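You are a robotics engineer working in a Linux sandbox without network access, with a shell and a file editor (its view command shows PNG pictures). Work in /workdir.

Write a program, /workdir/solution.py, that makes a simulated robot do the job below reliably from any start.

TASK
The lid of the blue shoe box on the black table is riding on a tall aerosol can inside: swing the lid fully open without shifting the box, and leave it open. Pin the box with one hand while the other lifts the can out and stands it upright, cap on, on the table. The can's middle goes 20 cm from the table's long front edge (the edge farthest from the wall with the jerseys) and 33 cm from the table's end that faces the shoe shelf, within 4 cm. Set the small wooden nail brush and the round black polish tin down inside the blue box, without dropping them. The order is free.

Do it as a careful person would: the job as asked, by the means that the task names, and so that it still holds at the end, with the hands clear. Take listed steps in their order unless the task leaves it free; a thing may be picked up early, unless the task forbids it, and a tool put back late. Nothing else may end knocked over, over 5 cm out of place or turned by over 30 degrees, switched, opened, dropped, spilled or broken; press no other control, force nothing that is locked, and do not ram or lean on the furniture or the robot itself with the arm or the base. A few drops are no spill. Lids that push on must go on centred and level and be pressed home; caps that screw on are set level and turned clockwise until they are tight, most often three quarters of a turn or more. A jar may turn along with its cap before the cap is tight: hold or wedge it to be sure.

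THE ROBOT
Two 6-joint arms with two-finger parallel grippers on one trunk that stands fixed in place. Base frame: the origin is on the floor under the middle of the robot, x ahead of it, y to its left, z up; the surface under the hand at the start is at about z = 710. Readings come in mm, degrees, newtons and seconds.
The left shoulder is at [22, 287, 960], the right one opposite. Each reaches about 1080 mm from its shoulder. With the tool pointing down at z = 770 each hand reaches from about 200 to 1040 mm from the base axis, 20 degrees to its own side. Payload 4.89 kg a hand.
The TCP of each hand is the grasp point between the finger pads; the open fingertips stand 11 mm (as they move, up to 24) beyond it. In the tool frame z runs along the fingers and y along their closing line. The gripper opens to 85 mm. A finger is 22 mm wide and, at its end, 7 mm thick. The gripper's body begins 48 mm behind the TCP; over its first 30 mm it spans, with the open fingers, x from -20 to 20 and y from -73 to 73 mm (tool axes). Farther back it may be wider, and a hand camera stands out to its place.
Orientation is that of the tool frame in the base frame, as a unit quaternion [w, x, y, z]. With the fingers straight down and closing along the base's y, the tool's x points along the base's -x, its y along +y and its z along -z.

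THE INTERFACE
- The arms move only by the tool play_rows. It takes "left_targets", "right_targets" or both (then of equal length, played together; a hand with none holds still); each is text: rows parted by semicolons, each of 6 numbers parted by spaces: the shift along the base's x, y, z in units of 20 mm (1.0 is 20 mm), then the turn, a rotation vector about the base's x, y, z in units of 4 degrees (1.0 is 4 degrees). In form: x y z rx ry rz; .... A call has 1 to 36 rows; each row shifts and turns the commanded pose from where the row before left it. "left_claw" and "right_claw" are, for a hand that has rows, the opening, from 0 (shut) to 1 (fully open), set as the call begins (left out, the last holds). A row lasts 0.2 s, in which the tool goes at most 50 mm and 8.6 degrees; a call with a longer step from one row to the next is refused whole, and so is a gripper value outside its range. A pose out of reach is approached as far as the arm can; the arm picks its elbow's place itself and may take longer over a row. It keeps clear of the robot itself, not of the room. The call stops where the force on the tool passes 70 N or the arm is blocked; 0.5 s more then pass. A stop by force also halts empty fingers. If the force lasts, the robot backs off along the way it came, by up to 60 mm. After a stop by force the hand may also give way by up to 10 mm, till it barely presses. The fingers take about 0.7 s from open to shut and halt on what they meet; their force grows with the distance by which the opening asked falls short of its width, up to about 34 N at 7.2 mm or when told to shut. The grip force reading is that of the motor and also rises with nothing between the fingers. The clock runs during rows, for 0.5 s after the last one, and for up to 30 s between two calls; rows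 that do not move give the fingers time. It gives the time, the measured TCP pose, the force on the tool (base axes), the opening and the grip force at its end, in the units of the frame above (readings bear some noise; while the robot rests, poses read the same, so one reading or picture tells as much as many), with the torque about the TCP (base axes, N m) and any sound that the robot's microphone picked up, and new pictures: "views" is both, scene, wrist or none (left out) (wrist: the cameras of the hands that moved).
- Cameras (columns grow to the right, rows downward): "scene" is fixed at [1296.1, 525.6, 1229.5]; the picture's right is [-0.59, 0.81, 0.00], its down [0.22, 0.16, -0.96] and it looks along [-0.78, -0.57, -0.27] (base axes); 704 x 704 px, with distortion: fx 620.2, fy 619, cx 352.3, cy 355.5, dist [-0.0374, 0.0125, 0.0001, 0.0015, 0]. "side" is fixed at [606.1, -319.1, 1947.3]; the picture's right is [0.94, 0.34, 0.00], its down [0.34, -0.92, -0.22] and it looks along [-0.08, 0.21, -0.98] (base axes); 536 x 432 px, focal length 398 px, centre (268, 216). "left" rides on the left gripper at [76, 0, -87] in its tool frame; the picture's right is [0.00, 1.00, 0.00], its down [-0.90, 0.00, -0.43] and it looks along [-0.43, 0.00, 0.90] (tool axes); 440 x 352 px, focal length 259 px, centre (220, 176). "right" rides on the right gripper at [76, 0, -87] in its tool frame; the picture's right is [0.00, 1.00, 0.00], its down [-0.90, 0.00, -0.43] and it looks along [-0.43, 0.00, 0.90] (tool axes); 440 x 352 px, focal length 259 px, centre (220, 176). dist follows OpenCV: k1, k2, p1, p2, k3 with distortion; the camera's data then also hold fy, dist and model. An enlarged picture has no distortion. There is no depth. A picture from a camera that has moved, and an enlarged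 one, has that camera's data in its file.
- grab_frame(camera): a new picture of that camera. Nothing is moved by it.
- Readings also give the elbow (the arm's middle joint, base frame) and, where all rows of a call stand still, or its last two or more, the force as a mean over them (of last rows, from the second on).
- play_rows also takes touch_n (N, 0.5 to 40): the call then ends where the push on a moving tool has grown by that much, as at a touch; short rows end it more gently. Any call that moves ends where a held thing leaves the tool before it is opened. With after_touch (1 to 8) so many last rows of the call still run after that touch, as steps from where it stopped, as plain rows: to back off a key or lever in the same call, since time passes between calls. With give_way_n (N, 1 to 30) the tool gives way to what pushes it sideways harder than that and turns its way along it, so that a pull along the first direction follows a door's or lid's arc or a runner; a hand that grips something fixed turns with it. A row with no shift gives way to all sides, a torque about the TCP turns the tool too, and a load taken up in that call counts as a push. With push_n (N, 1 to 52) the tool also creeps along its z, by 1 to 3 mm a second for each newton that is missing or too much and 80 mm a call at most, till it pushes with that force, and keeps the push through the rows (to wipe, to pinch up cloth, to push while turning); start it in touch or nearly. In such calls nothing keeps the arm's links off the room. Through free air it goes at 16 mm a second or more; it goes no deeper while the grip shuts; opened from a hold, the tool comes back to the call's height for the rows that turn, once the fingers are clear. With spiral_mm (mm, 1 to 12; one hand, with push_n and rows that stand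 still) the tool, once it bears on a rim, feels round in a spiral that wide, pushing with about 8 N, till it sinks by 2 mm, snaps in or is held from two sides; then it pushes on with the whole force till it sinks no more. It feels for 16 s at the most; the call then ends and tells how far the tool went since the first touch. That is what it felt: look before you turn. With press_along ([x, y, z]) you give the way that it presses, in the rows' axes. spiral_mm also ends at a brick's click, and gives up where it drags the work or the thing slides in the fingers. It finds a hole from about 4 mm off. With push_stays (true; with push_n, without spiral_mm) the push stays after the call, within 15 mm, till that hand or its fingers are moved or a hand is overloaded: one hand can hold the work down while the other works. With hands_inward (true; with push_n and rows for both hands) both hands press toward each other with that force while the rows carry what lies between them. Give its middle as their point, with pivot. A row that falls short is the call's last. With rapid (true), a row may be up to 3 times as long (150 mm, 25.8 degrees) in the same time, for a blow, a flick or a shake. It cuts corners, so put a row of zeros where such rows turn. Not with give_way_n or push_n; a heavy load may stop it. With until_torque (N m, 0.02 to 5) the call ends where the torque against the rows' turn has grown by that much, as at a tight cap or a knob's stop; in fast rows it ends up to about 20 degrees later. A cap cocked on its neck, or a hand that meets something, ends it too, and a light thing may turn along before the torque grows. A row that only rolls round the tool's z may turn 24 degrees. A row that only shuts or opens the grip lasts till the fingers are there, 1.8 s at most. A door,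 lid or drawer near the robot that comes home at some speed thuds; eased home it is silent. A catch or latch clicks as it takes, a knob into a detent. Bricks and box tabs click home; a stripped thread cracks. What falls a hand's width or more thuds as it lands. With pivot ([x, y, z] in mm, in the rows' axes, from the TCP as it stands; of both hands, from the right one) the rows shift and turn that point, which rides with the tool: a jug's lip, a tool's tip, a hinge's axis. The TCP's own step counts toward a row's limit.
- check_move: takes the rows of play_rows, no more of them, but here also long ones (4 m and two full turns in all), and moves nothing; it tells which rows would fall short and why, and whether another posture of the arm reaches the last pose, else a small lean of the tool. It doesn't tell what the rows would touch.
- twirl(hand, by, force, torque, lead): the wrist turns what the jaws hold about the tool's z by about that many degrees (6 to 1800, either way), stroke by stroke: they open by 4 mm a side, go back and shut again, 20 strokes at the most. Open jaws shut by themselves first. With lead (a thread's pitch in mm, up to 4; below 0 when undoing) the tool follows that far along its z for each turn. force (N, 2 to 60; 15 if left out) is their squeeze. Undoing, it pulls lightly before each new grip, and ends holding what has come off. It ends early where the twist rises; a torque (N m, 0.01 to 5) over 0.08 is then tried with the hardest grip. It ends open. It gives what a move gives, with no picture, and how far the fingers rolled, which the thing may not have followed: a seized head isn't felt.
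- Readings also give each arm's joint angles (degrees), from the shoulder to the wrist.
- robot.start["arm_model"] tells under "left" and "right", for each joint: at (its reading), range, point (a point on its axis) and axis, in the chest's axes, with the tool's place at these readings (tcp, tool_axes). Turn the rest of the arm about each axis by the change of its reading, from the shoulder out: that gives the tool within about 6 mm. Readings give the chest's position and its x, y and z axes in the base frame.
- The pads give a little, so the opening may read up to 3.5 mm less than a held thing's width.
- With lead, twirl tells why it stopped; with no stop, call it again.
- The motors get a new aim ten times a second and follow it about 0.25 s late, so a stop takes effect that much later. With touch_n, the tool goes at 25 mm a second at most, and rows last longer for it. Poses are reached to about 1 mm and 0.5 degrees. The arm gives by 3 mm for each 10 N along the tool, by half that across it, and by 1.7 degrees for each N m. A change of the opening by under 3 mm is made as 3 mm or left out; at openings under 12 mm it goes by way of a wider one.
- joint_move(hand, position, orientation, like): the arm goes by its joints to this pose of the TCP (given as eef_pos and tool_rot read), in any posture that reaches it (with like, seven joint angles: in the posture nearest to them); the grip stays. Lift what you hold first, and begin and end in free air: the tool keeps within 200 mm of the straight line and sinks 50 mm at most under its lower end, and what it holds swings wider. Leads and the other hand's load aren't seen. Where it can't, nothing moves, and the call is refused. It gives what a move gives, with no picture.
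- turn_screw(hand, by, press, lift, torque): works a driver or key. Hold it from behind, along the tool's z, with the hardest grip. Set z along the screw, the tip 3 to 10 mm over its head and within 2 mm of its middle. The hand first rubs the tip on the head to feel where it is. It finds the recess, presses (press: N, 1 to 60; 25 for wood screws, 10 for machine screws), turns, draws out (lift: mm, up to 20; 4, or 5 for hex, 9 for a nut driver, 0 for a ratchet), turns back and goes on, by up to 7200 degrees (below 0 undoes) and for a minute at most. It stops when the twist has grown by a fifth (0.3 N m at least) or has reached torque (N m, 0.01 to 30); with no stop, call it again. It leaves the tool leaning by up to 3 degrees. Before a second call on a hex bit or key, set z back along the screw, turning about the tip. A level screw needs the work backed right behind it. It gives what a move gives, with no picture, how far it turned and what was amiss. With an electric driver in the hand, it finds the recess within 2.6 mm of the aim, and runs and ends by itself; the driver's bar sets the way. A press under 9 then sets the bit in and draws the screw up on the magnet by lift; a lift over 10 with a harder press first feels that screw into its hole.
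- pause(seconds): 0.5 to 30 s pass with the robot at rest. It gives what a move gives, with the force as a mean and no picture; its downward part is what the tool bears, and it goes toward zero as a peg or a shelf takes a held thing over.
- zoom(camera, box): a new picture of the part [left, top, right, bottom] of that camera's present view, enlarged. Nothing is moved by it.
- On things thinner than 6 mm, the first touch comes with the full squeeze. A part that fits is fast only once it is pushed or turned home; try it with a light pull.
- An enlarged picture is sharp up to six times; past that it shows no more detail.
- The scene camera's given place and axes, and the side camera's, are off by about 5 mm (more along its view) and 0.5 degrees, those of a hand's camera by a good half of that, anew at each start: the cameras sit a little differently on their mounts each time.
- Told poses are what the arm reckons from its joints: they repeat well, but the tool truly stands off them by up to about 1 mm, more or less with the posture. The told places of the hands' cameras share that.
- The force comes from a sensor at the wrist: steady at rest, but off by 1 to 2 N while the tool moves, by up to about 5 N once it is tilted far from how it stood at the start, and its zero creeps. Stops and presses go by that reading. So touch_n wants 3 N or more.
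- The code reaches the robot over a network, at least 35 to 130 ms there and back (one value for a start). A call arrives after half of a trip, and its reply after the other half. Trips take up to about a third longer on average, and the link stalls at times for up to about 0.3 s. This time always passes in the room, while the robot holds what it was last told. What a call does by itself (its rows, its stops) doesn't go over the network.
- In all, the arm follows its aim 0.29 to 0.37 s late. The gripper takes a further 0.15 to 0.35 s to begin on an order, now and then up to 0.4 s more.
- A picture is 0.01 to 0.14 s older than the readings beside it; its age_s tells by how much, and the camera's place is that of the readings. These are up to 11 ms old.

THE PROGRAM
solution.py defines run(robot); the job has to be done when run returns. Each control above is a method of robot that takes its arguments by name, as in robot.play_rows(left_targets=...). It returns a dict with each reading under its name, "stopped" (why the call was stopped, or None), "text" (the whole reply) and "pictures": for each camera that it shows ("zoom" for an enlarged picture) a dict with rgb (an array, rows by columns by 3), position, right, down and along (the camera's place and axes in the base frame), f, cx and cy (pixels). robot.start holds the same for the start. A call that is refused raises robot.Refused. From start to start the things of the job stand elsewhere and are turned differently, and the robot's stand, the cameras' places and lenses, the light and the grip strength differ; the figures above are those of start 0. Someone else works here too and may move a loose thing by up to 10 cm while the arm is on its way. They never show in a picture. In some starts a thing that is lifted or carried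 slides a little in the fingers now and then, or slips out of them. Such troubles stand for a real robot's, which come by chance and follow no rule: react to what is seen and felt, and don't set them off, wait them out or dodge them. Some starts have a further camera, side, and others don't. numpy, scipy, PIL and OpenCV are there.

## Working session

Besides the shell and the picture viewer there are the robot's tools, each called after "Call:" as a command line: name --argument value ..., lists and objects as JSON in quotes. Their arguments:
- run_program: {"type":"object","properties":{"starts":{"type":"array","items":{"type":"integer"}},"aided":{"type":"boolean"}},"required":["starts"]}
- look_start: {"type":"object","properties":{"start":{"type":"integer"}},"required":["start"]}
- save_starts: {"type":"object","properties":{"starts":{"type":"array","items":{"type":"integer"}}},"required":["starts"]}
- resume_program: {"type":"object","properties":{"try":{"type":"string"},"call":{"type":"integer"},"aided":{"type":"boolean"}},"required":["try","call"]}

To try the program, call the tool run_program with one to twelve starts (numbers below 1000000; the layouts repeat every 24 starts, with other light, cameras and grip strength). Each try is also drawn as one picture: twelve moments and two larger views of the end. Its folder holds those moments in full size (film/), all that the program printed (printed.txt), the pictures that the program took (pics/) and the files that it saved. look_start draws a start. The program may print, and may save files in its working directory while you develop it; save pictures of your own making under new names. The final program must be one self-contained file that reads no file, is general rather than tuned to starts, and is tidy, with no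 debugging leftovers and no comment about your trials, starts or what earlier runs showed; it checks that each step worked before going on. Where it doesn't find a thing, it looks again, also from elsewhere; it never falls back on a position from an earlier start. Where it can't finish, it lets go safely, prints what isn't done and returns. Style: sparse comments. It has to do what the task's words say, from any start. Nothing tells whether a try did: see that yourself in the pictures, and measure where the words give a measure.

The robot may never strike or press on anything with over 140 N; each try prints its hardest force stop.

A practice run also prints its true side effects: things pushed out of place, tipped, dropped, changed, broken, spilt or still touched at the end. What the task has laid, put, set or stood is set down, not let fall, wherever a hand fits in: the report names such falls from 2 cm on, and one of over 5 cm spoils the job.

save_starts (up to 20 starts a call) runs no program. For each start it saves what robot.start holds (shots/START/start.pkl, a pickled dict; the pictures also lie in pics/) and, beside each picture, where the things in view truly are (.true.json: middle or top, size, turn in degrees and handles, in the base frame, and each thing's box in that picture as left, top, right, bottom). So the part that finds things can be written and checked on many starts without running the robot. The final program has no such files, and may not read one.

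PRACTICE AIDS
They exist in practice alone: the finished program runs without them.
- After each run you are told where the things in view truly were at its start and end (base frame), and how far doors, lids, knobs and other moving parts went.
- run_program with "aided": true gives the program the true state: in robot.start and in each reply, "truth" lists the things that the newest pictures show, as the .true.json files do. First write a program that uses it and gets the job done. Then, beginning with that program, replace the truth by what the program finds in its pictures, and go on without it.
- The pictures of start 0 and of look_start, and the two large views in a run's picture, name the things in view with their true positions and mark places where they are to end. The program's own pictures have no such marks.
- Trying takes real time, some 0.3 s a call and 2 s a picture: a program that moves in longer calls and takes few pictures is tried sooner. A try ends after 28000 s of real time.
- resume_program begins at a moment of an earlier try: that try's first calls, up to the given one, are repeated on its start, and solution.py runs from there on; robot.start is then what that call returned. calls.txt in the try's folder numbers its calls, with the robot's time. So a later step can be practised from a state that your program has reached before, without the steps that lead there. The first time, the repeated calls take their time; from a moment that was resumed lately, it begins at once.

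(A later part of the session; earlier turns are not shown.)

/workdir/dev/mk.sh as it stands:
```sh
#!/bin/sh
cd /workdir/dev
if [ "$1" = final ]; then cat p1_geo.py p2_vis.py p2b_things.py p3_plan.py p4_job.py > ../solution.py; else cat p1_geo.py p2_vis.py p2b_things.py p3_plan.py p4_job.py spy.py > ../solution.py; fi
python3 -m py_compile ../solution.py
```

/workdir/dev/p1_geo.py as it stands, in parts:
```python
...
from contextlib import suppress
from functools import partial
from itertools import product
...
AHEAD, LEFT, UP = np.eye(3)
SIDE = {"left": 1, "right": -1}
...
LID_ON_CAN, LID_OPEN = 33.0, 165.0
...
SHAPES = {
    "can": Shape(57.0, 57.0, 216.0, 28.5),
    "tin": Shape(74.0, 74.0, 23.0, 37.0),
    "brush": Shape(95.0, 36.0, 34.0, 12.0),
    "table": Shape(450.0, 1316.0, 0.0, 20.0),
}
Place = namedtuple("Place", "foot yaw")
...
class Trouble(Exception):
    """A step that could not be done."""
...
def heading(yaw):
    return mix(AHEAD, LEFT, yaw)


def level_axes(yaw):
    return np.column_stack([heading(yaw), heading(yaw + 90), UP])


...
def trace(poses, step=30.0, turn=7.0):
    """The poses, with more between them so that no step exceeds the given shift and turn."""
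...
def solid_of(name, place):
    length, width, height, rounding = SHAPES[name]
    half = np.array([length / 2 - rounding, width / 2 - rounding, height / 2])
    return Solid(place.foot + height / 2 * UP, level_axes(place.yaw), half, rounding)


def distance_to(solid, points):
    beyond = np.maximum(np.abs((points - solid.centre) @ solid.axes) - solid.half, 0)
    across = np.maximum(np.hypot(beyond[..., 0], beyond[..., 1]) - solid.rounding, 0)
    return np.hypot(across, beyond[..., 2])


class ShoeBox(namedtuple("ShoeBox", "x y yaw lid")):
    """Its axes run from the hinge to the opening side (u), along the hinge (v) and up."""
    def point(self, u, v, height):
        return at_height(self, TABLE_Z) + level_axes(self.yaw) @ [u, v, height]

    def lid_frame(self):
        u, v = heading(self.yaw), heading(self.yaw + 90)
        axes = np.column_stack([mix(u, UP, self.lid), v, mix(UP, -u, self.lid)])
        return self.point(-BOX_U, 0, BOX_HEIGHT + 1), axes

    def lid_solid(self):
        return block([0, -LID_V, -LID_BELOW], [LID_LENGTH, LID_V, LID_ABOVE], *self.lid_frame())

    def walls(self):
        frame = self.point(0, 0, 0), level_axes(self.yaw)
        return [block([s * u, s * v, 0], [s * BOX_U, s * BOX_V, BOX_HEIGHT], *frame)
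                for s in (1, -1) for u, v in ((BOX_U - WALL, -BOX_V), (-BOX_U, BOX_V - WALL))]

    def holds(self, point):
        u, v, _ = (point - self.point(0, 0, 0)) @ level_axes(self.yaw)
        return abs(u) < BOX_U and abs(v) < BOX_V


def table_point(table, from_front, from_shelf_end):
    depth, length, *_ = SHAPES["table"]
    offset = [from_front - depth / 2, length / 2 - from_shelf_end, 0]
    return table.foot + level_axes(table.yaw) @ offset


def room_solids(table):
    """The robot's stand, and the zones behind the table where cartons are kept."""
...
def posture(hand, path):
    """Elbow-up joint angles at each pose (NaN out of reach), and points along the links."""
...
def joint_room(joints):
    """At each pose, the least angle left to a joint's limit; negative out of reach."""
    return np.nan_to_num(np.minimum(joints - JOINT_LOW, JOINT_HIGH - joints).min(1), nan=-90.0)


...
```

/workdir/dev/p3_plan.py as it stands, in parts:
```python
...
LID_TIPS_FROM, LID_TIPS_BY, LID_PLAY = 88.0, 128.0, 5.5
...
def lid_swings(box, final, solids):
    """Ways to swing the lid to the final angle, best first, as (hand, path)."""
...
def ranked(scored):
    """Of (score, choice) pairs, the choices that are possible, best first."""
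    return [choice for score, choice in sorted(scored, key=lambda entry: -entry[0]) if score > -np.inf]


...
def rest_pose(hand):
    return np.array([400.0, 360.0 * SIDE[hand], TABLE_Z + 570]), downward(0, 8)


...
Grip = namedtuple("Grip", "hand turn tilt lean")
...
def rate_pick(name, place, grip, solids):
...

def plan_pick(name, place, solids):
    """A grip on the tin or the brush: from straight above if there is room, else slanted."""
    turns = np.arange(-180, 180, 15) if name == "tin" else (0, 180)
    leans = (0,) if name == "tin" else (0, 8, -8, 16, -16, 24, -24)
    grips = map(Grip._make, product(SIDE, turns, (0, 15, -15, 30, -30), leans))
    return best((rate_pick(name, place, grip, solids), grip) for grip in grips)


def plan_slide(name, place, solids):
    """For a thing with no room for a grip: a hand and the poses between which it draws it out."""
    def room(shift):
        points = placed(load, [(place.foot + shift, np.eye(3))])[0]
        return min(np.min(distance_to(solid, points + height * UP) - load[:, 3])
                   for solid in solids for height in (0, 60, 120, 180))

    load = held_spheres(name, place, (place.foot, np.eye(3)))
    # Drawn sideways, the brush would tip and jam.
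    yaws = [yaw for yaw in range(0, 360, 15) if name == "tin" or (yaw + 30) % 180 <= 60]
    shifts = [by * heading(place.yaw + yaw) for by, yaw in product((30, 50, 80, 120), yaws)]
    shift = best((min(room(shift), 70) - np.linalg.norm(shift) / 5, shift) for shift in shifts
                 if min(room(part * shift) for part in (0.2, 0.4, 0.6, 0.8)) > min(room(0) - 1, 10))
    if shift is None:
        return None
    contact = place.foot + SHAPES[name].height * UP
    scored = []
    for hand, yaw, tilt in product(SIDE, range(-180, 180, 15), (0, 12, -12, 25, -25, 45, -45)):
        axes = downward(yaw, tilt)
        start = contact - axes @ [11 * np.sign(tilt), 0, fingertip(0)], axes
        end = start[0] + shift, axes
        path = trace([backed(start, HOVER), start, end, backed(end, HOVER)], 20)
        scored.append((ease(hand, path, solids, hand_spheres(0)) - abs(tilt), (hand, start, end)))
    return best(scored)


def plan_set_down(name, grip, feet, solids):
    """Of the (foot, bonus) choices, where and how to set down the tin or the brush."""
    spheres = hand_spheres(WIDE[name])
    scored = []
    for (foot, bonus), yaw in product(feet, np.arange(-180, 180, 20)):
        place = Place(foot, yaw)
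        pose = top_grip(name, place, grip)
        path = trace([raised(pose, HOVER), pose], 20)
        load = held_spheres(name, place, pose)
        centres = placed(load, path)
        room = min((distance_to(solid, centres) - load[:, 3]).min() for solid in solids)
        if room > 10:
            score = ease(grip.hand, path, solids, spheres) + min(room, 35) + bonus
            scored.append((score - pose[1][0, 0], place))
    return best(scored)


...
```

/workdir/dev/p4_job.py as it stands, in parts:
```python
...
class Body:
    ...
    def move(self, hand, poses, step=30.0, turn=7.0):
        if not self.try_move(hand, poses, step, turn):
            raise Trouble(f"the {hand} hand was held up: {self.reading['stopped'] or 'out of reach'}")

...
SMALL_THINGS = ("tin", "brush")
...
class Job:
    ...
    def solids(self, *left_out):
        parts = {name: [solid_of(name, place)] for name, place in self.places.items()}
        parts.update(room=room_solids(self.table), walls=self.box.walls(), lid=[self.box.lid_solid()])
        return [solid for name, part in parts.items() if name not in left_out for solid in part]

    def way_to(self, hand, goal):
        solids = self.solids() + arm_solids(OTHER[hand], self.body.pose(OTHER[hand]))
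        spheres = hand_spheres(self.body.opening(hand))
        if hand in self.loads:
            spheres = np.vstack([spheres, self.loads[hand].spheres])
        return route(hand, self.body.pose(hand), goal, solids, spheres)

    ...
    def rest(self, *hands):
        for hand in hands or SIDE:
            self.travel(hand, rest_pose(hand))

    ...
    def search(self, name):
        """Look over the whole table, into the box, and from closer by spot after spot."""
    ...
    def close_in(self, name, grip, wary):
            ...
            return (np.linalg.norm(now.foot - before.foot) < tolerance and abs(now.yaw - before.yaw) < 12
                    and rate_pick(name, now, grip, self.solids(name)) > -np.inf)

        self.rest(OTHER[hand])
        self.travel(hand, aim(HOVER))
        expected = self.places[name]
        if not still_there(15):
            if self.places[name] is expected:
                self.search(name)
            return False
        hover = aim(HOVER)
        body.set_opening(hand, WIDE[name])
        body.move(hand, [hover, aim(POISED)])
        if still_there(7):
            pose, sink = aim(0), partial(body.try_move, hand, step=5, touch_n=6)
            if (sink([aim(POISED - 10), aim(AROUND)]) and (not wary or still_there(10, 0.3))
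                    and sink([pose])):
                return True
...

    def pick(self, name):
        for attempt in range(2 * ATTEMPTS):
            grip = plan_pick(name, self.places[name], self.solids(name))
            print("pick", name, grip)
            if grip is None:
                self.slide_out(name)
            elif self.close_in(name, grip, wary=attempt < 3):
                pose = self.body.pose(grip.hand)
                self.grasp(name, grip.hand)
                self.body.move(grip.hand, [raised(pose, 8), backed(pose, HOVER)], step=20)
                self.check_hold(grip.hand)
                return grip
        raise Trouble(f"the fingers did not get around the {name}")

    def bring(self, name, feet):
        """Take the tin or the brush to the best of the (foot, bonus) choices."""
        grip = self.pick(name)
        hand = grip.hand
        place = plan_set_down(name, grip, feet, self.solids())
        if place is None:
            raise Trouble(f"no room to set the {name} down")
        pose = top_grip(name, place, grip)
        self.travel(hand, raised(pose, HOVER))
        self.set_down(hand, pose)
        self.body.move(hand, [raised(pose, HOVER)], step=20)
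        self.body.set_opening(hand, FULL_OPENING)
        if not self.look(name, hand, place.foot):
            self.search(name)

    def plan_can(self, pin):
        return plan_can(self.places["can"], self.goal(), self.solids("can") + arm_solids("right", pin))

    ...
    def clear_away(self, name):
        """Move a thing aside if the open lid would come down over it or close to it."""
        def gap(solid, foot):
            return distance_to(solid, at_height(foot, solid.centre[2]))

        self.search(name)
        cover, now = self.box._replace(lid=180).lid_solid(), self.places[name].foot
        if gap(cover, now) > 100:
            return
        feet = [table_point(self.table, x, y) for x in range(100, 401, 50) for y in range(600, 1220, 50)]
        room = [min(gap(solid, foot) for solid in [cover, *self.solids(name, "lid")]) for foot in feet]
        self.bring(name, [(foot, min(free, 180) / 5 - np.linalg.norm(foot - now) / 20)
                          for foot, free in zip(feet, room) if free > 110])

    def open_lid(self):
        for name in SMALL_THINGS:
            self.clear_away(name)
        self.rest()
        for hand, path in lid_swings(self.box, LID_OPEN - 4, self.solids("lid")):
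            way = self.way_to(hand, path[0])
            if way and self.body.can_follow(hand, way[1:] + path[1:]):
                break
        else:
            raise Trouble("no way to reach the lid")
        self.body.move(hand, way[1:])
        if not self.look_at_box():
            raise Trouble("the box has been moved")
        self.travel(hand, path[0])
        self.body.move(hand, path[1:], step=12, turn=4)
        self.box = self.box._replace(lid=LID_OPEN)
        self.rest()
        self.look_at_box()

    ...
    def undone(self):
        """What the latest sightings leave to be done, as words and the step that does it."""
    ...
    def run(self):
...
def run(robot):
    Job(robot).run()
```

Call:
run_program --starts '[18,22,12]' --aided true

```text
start 18: the program ran to its end; ended at 312 s after 119 calls; force stops 0; side effects: none; picture: runs/015_start18/film.png
truly, at the start (base frame, mm): shoe box lid middle [662.0, 109.0, 896.0], turned to 33.3 degrees (shut 0.0, open 165.0); shoe box middle [666.0, 108.0, 769.0], turned -19.0 degrees; air freshener can middle [728.0, 87.0, 810.0], turned 71.0 degrees; black table middle [1015.0, 50.0, 355.0], turned -90.0 degrees; nail brush middle [833.0, -203.0, 727.0], turned -97.0 degrees; blue shoe box top [666.0, 108.0, 713.0], turned -19.0 degrees; sealed tin of shoe polish middle [661.0, -234.0, 721.0], turned 8.0 degrees
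truly, at the end (base frame, mm): shoe box lid middle [443.0, 183.0, 867.0], turned to 165.0 degrees (shut 0.0, open 165.0); shoe box middle [666.0, 108.0, 769.0], turned -19.0 degrees; air freshener can middle [559.0, 374.0, 807.0], turned 72.0 degrees; black table middle [1015.0, 50.0, 355.0], turned -90.0 degrees; nail brush middle [723.0, 167.0, 730.0], turned -80.0 degrees; blue shoe box top [666.0, 108.0, 713.0], turned -19.0 degrees; sealed tin of shoe polish middle [644.0, 39.0, 724.0], turned -72.0 degrees; lid middle [559.0, 374.0, 900.0], turned 72.0 degrees
truly, parts that move: shoe box lid turns from 0 (shut) to 165 (open) degrees: 33.3 at the start, 33.3 to 165 on the way, 165 at the end; shoe box lid turns from 0 (shut) to 165 (open) degrees: 33.3 at the start, 33.3 to 165 on the way, 165 at the end; shoe box lid turns from 0 (shut) to 165 (open) degrees: -0 at the start, -0 to -0 on the way, -0 at the end; front short carton flap turns from 0 (shut) to 160 (open) degrees: -0 at the start, -0 to -0 on the way, -0 at the end; left long carton flap turns from 0 (shut) to 160 (open) degrees: 0 at the start, 0 to 0 on the way, 0 at the end; right long carton flap turns from 0 (shut) to 160 (open) degrees: 0 at the start, 0 to 0 on the way, 0 at the end
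Drawing back, as the right fingers did not land where they should.

start 22: the program ran to its end; ended at 325 s after 125 calls; force stops 0; side effects: none; picture: runs/015_start22/film.png
truly, at the start (base frame, mm): shoe box lid middle [686.0, 32.0, 896.0], turned to 33.3 degrees (shut 0.0, open 165.0); shoe box middle [690.0, 32.0, 769.0], turned -3.0 degrees; air freshener can middle [755.0, 29.0, 810.0], turned 87.0 degrees; black table middle [1015.0, 0.0, 355.0], turned -90.0 degrees; nail brush middle [811.0, -252.0, 727.0], turned -72.0 degrees; blue shoe box top [690.0, 32.0, 713.0], turned -3.0 degrees; sealed tin of shoe polish middle [723.0, -352.0, 721.0], turned -92.0 degrees; lid middle [755.0, 29.0, 903.0], turned 87.0 degrees
truly, at the end (base frame, mm): shoe box lid middle [455.0, 43.0, 867.0], turned to 165.0 degrees (shut 0.0, open 165.0); shoe box middle [690.0, 32.0, 769.0], turned -3.0 degrees; air freshener can middle [558.0, 327.0, 807.0], turned 87.0 degrees; black table middle [1015.0, 0.0, 355.0], turned -90.0 degrees; nail brush middle [695.0, 105.0, 730.0], turned 60.0 degrees; blue shoe box top [690.0, 32.0, 713.0], turned -3.0 degrees; sealed tin of shoe polish middle [688.0, -40.0, 724.0], turned -152.0 degrees; lid middle [558.0, 327.0, 900.0], turned 87.0 degrees
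truly, parts that move: shoe box lid turns from 0 (shut) to 165 (open) degrees: 33.3 at the start, 33.3 to 165 on the way, 165 at the end; front short carton flap turns from 0 (shut) to 160 (open) degrees: -0 at the start, -0 to -0 on the way, -0 at the end; shoe box lid turns from 0 (shut) to 165 (open) degrees: 33.3 at the start, 33.3 to 165 on the way, 165 at the end; shoe box lid turns from 0 (shut) to 165 (open) degrees: -0 at the start, -0 to -0 on the way, -0 at the end; left long carton flap turns from 0 (shut) to 160 (open) degrees: 0 at the start, 0 to 0 on the way, 0 at the end; right long carton flap turns from 0 (shut) to 160 (open) degrees: 0 at the start, 0 to 0 on the way, 0 at the end

start 12: the program ran to its end; ended at 337 s after 126 calls; force stops 0; side effects: none; picture: runs/015_start12/film.png
truly, at the start (base frame, mm): shoe box lid middle [691.0, 40.0, 896.0], turned to 33.3 degrees (shut 0.0, open 165.0); shoe box middle [687.0, 39.0, 769.0], turned -158.0 degrees; air freshener can middle [627.0, 15.0, 810.0], turned -68.0 degrees; black table middle [1065.0, 0.0, 355.0], turned -90.0 degrees; nail brush middle [880.0, -261.0, 727.0], turned -141.0 degrees; sealed tin of shoe polish middle [710.0, -287.0, 721.0], turned 79.0 degrees; lid middle [627.0, 15.0, 903.0], turned -68.0 degrees
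truly, at the end (base frame, mm): shoe box lid middle [906.0, 126.0, 867.0], turned to 165.0 degrees (shut 0.0, open 165.0); shoe box middle [687.0, 39.0, 769.0], turned -158.0 degrees; air freshener can middle [606.0, 329.0, 807.0], turned -99.0 degrees; black table middle [1065.0, 0.0, 355.0], turned -90.0 degrees; nail brush middle [661.0, 106.0, 730.0], turned -100.0 degrees; blue shoe box top [687.0, 39.0, 713.0], turned -158.0 degrees; sealed tin of shoe polish middle [713.0, -26.0, 724.0], turned 39.0 degrees; lid middle [606.0, 329.0, 900.0], turned -99.0 degrees
truly, parts that move: shoe box lid turns from 0 (shut) to 165 (open) degrees: 33.3 at the start, 33.3 to 165 on the way, 165 at the end; shoe box lid turns from 0 (shut) to 165 (open) degrees: 108.6 at the start, 108.6 to 165 on the way, 165 at the end; shoe box lid turns from 0 (shut) to 165 (open) degrees: -0 at the start, -0 to -0 on the way, -0 at the end; front short carton flap turns from 0 (shut) to 160 (open) degrees: -0 at the start, -0 to -0 on the way, -0 at the end; left long carton flap turns from 0 (shut) to 160 (open) degrees: 0 at the start, 0 to 0 on the way, 0 at the end; right long carton flap turns from 0 (shut) to 160 (open) degrees: 0 at the start, 0 to 0 on the way, 0 at the end
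```

```bash
cd /workdir; for s in 18 22 12; do echo == $s; grep -E "slide_out r|slide_out l|>> pin|let_go|Drawing|'tin'|'brush'" runs/015_start$s/trace.txt | grep -v "travel\|set_down" | sed 's/the force on the tool changed by as much as was asked; the commanded pose now lies on the row.s line, as far along as the tool got/touch/' | cut -c1-260; done
```

```text
== 18
0 t=0.0 start  r [455.2, -134.7, 1196.3] F[0.0, 0.0, 0.0] w85.2  {'can': ((728, 87, 810), 71, 0), 'tin': ((661, -234, 721), 8, 0), 'brush': ((833, -203, 727), -97, 0), 'box': ((666, 108, 769), -19, 0), 'lid': 33.3}
   >> pin -1.18
61 t=168.0 play_rows work>see_to>pack>bring>pick>slide_out>bear_down r [658.9, -235.9, 776.7] F[0.1, -0.1, 0.1] w0.0  {'tin': ((669, -286, 722), 7, 0)}
   >> pin -8.88
   >> Drawing back, as the right fingers did not land where they should.
64 t=175.7 play_rows work>see_to>let_go r [658.7, -236.1, 824.2] F[0.3, 0.4, -0.4] w0.0  
65 t=178.6 play_rows work>see_to>let_go>set_opening r [658.7, -236.1, 824.2] F[0.3, 0.3, -0.3] w85.2  
77 t=198.1 play_rows work>see_to>pack>bring>pick>grasp>set_opening r [666.0, -288.9, 729.0] F[-0.2, 0.2, 0.2] w73.2  {'tin': ((669, -288, 722), 8, 0)}
78 t=201.0 play_rows work>see_to>pack>bring>pick r [667.0, -287.7, 898.8] F[-0.2, 0.2, -1.7] w73.2  {'tin': ((670, -287, 891), 8, 0)}
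   >> pin -1.02
95 t=255.1 play_rows work>see_to>pack>bring>pick>slide_out r [812.0, -243.5, 769.0] F[1.1, 0.8, 2.5] w0.0  {'brush': ((822, -239, 729), -90, 12)}
96 t=258.0 play_rows work>see_to>pack>bring>pick>slide_out r [775.9, -242.2, 934.1] F[0.5, 0.0, -0.4] w0.0  {'brush': ((826, -239, 727), -90, 0)}
107 t=280.0 play_rows work>see_to>pack>bring>pick>grasp>set_opening r [825.7, -242.6, 742.6] F[0.8, -0.3, 0.1] w37.6  {'brush': ((828, -239, 727), -92, 0)}
108 t=282.9 play_rows work>see_to>pack>bring>pick r [779.1, -240.2, 906.4] F[0.4, 0.1, -0.7] w37.6  {'brush': ((782, -237, 891), -92, 0)}
== 22
0 t=0.0 start  r [523.1, -201.1, 1205.0] F[0.0, 0.0, 0.0] w85.2  {'can': ((755, 29, 810), 87, 0), 'tin': ((723, -352, 721), -92, 0), 'brush': ((811, -252, 727), -72, 0), 'box': ((690, 32, 769), -3, 0), 'lid': 33.3}
   >> pin -1.08
   >> pin -0.88
72 t=193.6 play_rows work>see_to>pack>bring>pick>slide_out r [698.7, -332.4, 756.7] F[2.1, -1.3, 4.6] w0.0  {'tin': ((702, -332, 721), -92, 0)}
73 t=196.4 play_rows work>see_to>pack>bring>pick>slide_out r [697.3, -331.8, 924.9] F[0.6, -0.2, 0.0] w0.0  {'tin': ((701, -332, 722), -92, 0)}
83 t=214.2 play_rows work>see_to>pack>bring>pick>grasp>set_opening r [697.5, -334.4, 729.6] F[0.8, -0.6, 3.5] w74.0  {'tin': ((701, -334, 722), -92, 0)}
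84 t=217.1 play_rows work>see_to>pack>bring>pick r [697.7, -333.8, 898.0] F[0.8, 0.4, -0.6] w74.0  {'tin': ((702, -334, 890), -92, 1)}
   >> pin -0.98
101 t=269.2 play_rows work>see_to>pack>bring>pick>slide_out r [799.5, -282.3, 767.7] F[0.1, 1.8, 5.9] w0.0  {'brush': ((804, -280, 727), -72, 0)}
102 t=272.1 play_rows work>see_to>pack>bring>pick>slide_out r [797.8, -284.0, 935.1] F[0.7, -0.1, -0.5] w0.0  
113 t=291.4 play_rows work>see_to>pack>bring>pick>grasp>set_opening r [799.7, -277.6, 737.0] F[0.5, 0.2, 0.5] w35.6  {'brush': ((801, -281, 727), -71, 0)}
114 t=294.2 play_rows work>see_to>pack>bring>pick r [800.6, -278.7, 906.8] F[0.7, -0.1, -0.3] w35.6  {'brush': ((802, -282, 897), -71, 0)}
== 12
0 t=0.0 start  r [454.0, -135.5, 1196.7] F[0.0, 0.0, 0.0] w85.3  {'can': ((627, 15, 810), -68, 0), 'tin': ((710, -287, 721), 79, 0), 'brush': ((880, -261, 727), -141, 0), 'box': ((687, 39, 769), -158, 0), 'lid': 33.3}
   >> pin -0.38
   >> pin -0.68
64 t=181.4 play_rows work>see_to>pack>bring>pick>slide_out r [723.4, -260.6, 757.1] F[-0.8, -2.8, 7.0] w0.0  {'tin': ((724, -262, 721), 79, 0)}
65 t=184.4 play_rows work>see_to>pack>bring>pick>slide_out r [723.1, -260.0, 924.9] F[0.3, -0.1, -0.1] w0.0  {'tin': ((724, -262, 722), 79, 0)}
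76 t=206.0 play_rows work>see_to>pack>bring>pick r [724.0, -261.4, 898.9] F[0.4, 0.1, -1.4] w73.4  {'tin': ((724, -261, 891), 79, 1)}
   >> pin -0.32
93 t=259.8 play_rows work>see_to>pack>bring>pick>slide_out r [834.8, -271.1, 770.0] F[1.5, 1.4, 3.5] w0.0  {'brush': ((831, -270, 727), -141, 0)}
94 t=262.8 play_rows work>see_to>pack>bring>pick>slide_out r [797.6, -271.2, 933.7] F[0.4, 0.3, -0.1] w0.0  {'brush': ((831, -271, 727), -141, 0)}
105 t=283.4 play_rows work>see_to>pack>bring>pick>grasp>set_opening r [830.8, -271.7, 736.9] F[0.1, 0.0, 1.8] w35.7  {'brush': ((832, -271, 727), -141, 0)}
106 t=286.4 play_rows work>see_to>pack>bring>pick r [831.1, -269.9, 906.5] F[0.1, 0.2, -0.8] w35.7  {'brush': ((832, -269, 897), -141, 0)}
```

```bash
cd /workdir/dev; cat > t_lay.py <<'E'
import sys,glob,json,time,traceback
exec(''.join(open(f).read() for f in ('p1_geo.py','p2_vis.py','p2b_things.py','p3_plan.py','p4_job.py')))
import builtins
np.set_printoptions(precision=0,suppress=True,legacy='1.21')
MSG=[]
def print(*a):
    if str(a[0])[0].isupper(): MSG.append(a[0])
def rim(name,p):
    L,W,H,r=SHAPES[name]; d=heading(np.arange(0,360,15)[:,None])
    return p.foot+10*UP+(np.sign(np.round(d,6))*[L/2-r,W/2-r,0]+r*d)@level_axes(p.yaw).T
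class FB(Body):
    def __init__(s,job): s.j=job; s.p={h:rest_pose(h) for h in SIDE}; s.w={h:85. for h in SIDE}; s.jr=99; s.held={}
    def pose(s,h): return s.p[h]
    def opening(s,h): return s.w[h]
    def try_move(s,h,poses,step=30.,turn=7.,**o):
        r=joint_room(posture(h,trace([s.p[h],*poses],20,7))[0]).min(); s.jr=min(s.jr,r)
        if r<-20: return False
        s.p[h]=poses[-1]; return True
    def can_follow(s,h,p): return True
    def lower(s,h,pose): s.p[h]=pose; return 0
    def play(s,h,rows,**o):
        d=20*np.array([[float(x) for x in r.split()] for r in rows]).sum(0)[:3]
        if d.any():
            n=min(SMALL_THINGS,key=lambda n:np.linalg.norm(s.j.T[n].foot-s.p[h][0])); s.j.T[n]=s.j.T[n]._replace(foot=s.j.T[n].foot+d); MSG.append('slide '+n)
        s.p[h]=s.p[h][0]+d,s.p[h][1]
    def set_opening(s,h,w):
        T=s.j.T; p,R=s.p[h]
        if w==0:
            for n in T:
                if distance_to(solid_of(n,T[n]),p)<12: w=SHAPES[n].width; s.held[h]=n,(T[n].foot-p)@R,heading(T[n].yaw)@R
        elif h in s.held:
            n,f,d=s.held.pop(h); d=R@d; T[n]=Place(p+R@f,np.degrees(np.arctan2(d[1],d[0])))
        s.w[h]=w
class FJ(Job):
    def __init__(s,box,table,T):
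        s.troubles=(Trouble,); s.box=box; s.table=table; s.T=T; s.places={}; s.loads={}; s.body=FB(s)
    def survey(s): pass
    def look_at_box(s): return True
    def look(s,name,hand,middle,reach=130,strictness=1.):
        p=s.T[name]
        if (np.abs(p.foot-middle)[:2]>reach).any(): return False
        near=s.places.get(name,p).yaw
        s.places[name]=p._replace(yaw=near+(p.yaw-near+90)%180-90); return True
def make(seed):
    rng=np.random.default_rng(seed); U=rng.uniform
    table=Place(np.array([rng.choice([309,359,359,409])+225,rng.choice([-50,0,0,50]),710.]),0); tp=lambda x,y:table_point(table,x,y)
    while True:
        box=ShoeBox(*tp(U(250,390),U(550,695))[:2],U(-180,180),33.3); op=box._replace(lid=165)
        ax=tp(200,330)+np.linspace(0,216,20)[:,None]*UP
        if min(distance_to(x,ax).min() for x in op.walls()+[op.lid_solid()])<20: continue
        pts=np.array([box.point(u,v,50) for u in np.linspace(-113,113,9) for v in np.linspace(-166,166,9)])
        if min(distance_to(x,pts).min() for x in room_solids(table))<20: continue
        break
    T={}
    for n,xr in (('tin',(255,410)),('brush',(265,495))):
        while True:
            x,y=U(*xr),U(840,1090); p=Place(tp(x,y),U(-180,180)*(n=='brush'))
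            if x>410 and y>975: continue
            if not box.holds(p.foot) and min(distance_to(x,rim(n,p)).min() for x in box.walls()+room_solids(table)+[solid_of(*e) for e in T.items()])>30: break
        T[n]=p
    T['can']=Place(box.point(65,0,3),0)
    return box,table,T
if __name__=='__main__':
  for seed in (range(int(sys.argv[1]),int(sys.argv[2])) if len(sys.argv)>2 else map(int,sys.argv[1].split(','))):
    box,table,T=make(seed); MSG.clear(); j=FJ(box,table,T); t0=time.time()
    try: j.run()
    except Exception: MSG.append(traceback.format_exc()[-400:])
    o=table_point(table,0,0)
    builtins.print(seed,'FAIL' if j.undone() else 'ok',o[:2],np.array(box[:2])-o[:2],round(box.yaw),'jr',round(j.body.jr),round(time.time()-t0),list(dict.fromkeys(MSG)),flush=True)
E
export OMP_NUM_THREADS=1; (timeout 550 python3 t_lay.py 0 100 > /tmp/l0.txt 2>&1 &) ; timeout 550 python3 t_lay.py 100 200 > /tmp/l1.txt 2>&1; sleep 5; cat /tmp/l0.txt /tmp/l1.txt | wc -l; cat /tmp/l0.txt /tmp/l1.txt | grep -v '\[\]$' | cut -c1-260
```

```text
191
32 FAIL [409. 608.] [ 346. -691.] 168 jr 99 25 ['Drawing back, as no way to reach the lid.', 'Not done: the lid is not fully open.', 'Not done: the can does not stand in its place.', 'Not done: the tin is not in the box.', 'Not done: the brush is not in the bo
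43 ok [359. 658.] [ 256. -553.] 122 jr 4 8 ['Drawing back, as the fingers missed the tin.', 'slide brush']
159 FAIL [409. 708.] [ 389. -606.] 180 jr 4 8 ['Drawing back, as no room to set the brush down.', 'Not done: the brush is not in the box.']
194 FAIL [409. 708.] [ 371. -588.] -7 jr 10 7 ['Drawing back, as no room to set the brush down.', 'Not done: the brush is not in the box.']
```

```bash
cd /workdir/dev; cat > /tmp/a.py <<'E'
import sys,os; sys.path.insert(0,'/workdir/dev'); os.chdir('/workdir/dev')
import t_lay as t, builtins, numpy as np
def pr(*a):
    builtins.print('  ',*a)
t.print=pr
for seed in (159,194,43):
    box,table,T=t.make(seed); print(seed,box,T); j=t.FJ(box,table,T); t.ATTEMPTS=2; j.run(); print(j.T)
box,table,T=t.make(32)
for ang in (140,150,155,160,165):
    h,ax=box._replace(lid=ang).lid_frame()
    pts=np.array([h+ax@[r,v,2] for r in np.linspace(0,230,20) for v in np.linspace(-171,171,20)])
    print(ang,[round(t.distance_to(s,pts).min()) for s in t.room_solids(table)])
E
python3 /tmp/a.py
```

```text
159 ShoeBox(x=797.6308019599692, y=102.45112138146442, yaw=179.93933388987642, lid=33.3) {'tin': Place(foot=array([ 805., -172.,  710.]), yaw=-0.0), 'brush': Place(foot=array([ 697., -153.,  710.]), yaw=-122.05958545266482), 'can': Place(foot=array([733., 103., 713.]), yaw=0)}
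   pin 0
   lowered 0
   pick tin Grip(hand='right', turn=0, tilt=0, lean=0)
   lowered 0
   pick brush Grip(hand='right', turn=180, tilt=0, lean=0)
   Drawing back, as no room to set the brush down.
   pick brush Grip(hand='right', turn=180, tilt=0, lean=0)
   Drawing back, as no room to set the brush down.
   pick brush Grip(hand='right', turn=180, tilt=0, lean=0)
   Drawing back, as no room to set the brush down.
   pick brush Grip(hand='right', turn=180, tilt=0, lean=0)
   Drawing back, as no room to set the brush down.
   Not done: the brush is not in the box.
{'tin': Place(foot=array([798.,  32., 713.]), yaw=-60.00000000000001), 'brush': Place(foot=array([ 697., -153.,  710.]), yaw=-122.05958545266482), 'can': Place(foot=array([609., 378., 710.]), yaw=3.331919234946581e-15)}
194 ShoeBox(x=780.2297774089059, y=119.8872894185829, yaw=-6.636545322605343, lid=33.3) {'tin': Place(foot=array([ 736., -371.,  710.]), yaw=-0.0), 'brush': Place(foot=array([ 819., -205.,  710.]), yaw=128.4052990093582), 'can': Place(foot=array([845., 112., 713.]), yaw=0)}
   pin 0
   lowered 0
   pick tin Grip(hand='right', turn=0, tilt=0, lean=0)
   lowered 0
   pick brush Grip(hand='right', turn=180, tilt=0, lean=0)
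   Drawing back, as no room to set the brush down.
   pick brush Grip(hand='right', turn=180, tilt=0, lean=0)
   Drawing back, as no room to set the brush down.
   pick brush Grip(hand='right', turn=180, tilt=0, lean=0)
   Drawing back, as no room to set the brush down.
   pick brush Grip(hand='right', turn=180, tilt=0, lean=0)
   Drawing back, as no room to set the brush down.
   Not done: the brush is not in the box.
{'tin': Place(foot=array([772.,  50., 713.]), yaw=-60.00000000000001), 'brush': Place(foot=array([ 819., -205.,  710.]), yaw=128.4052990093582), 'can': Place(foot=array([609., 378., 710.]), yaw=1.760856885644913e-15)}
43 ShoeBox(x=615.1285453094596, y=105.09570990323857, yaw=122.1165297039708, lid=33.3) {'tin': Place(foot=array([ 705., -238.,  710.]), yaw=0.0), 'brush': Place(foot=array([ 695., -420.,  710.]), yaw=121.75372017665256), 'can': Place(foot=array([581., 160., 713.]), yaw=0)}
   pick tin Grip(hand='right', turn=0, tilt=0, lean=0)
   lowered 0
   pin 0
   lowered 0
   pick tin Grip(hand='right', turn=-60, tilt=0, lean=0)
   Drawing back, as the fingers missed the tin.
   pick tin Grip(hand='right', turn=-60, tilt=0, lean=0)
   Drawing back, as the fingers missed the tin.
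   pick brush None
   pin 0
   pick brush Grip(hand='right', turn=180, tilt=0, lean=0)
   lowered 0
   pick tin Grip(hand='right', turn=0, tilt=0, lean=0)
   lowered 0
{'tin': Place(foot=array([556.,  68., 713.]), yaw=-180.0), 'brush': Place(foot=array([674., 142., 713.]), yaw=-179.99999999999997), 'can': Place(foot=array([559., 328., 710.]), yaw=-8.704023477166405e-16)}
140 [632, 802, 20, 26]
150 [632, 802, 12, 9]
155 [632, 802, 10, 2]
160 [632, 802, 8, 0]
165 [631, 801, 8, 0]
```

```bash
cd /workdir/dev; python3 - <<'E'
p=open('p3_plan.py').read()
def swap(t,a,b,new):
    i=t.index(a); k=t.index(b,i)
    return t[:i]+new+t[k:]
p=swap(p,'def plan_pick(','def plan_slide(','''def plan_pick(name, place, feet, solids):
    """A grip that takes the tin or the brush to one of the feet; slanted only if it has to be."""
    @cache
    def arrives(grip):
        return plan_set_down(name, grip, feet, solids) is not None

    turns = np.arange(-180, 180, 15) if name == "tin" else (0, 180)
    leans = (0,) if name == "tin" else (0, 8, -8, 16, -16, 24, -24)
    grips = map(Grip._make, product(SIDE, turns, (0, 15, -15, 30, -30), leans))
    grips = ranked((rate_pick(name, place, grip, solids), grip) for grip in grips)
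    return next((grip for grip in grips if arrives(grip._replace(turn=0))), None)


''')
p=p.replace('product(feet, np.arange(-180, 180, 20))','product(feet, np.arange(-180, 180, 15))')
open('p3_plan.py','w').write(p)
g=open('p1_geo.py').read().replace('from functools import partial','from functools import cache, partial'); open('p1_geo.py','w').write(g)
j=open('p4_job.py').read()
j=j.replace('def pick(self, name):','def pick(self, name, feet):').replace('grip = self.pick(name)','grip = self.pick(name, feet)')
j=j.replace('plan_pick(name, self.places[name], self.solids(name))','plan_pick(name, self.places[name], feet, self.solids(name))')
j=j.replace('''        self.search(name)
        cover, now =''','''        cover, now =''')
j=swap(j,'    def open_lid(','        if not self.look_at_box():','''    def open_lid(self):
        for step, name in product((self.search, self.clear_away), SMALL_THINGS):
            step(name)
        self.rest()
        hand, way, path = self.plan_swing()
        self.body.move(hand, way[1:])
''')
j=j.replace('''    def plan_can(self, pin):''','''    def plan_swing(self):
        """Where the arm can't follow the lid all the way, the lid sinks the rest by itself."""
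        for final in (LID_OPEN - 4, LID_OPEN - 15, LID_TIPS_BY):
            for hand, path in lid_swings(self.box, final, self.solids("lid")):
                way = self.way_to(hand, path[0])
                if way and self.body.can_follow(hand, way[1:] + path[1:]):
                    print("swing", hand, final)
                    return hand, way, path
        raise Trouble("there is no way to reach the lid")

    def plan_can(self, pin):''')
open('p4_job.py','w').write(j)
E
python3 --version; export OMP_NUM_THREADS=1; python3 t_lay.py 32,43,159,194
(timeout 500 python3 t_lay.py 200 300 > /tmp/l0.txt 2>&1 &) ; timeout 500 python3 t_lay.py 300 400 > /tmp/l1.txt 2>&1; sleep 5; cat /tmp/l0.txt /tmp/l1.txt | wc -l; cat /tmp/l0.txt /tmp/l1.txt | grep -v '\[\]$' | cut -c1-260
```

```text
Python 3.13.15
32 ok [409. 608.] [ 346. -691.] 168 jr 7 9 []
43 ok [359. 658.] [ 256. -553.] 122 jr 4 7 []
159 ok [409. 708.] [ 389. -606.] 180 jr 4 5 []
194 ok [409. 708.] [ 371. -588.] -7 jr 4 5 []
142
```

```bash
cd /workdir/dev; ./mk.sh; export OMP_NUM_THREADS=1; nohup nice python3 t_lay.py 400 900 > /tmp/l2.txt 2>&1 &
```

```text
(no output)
```

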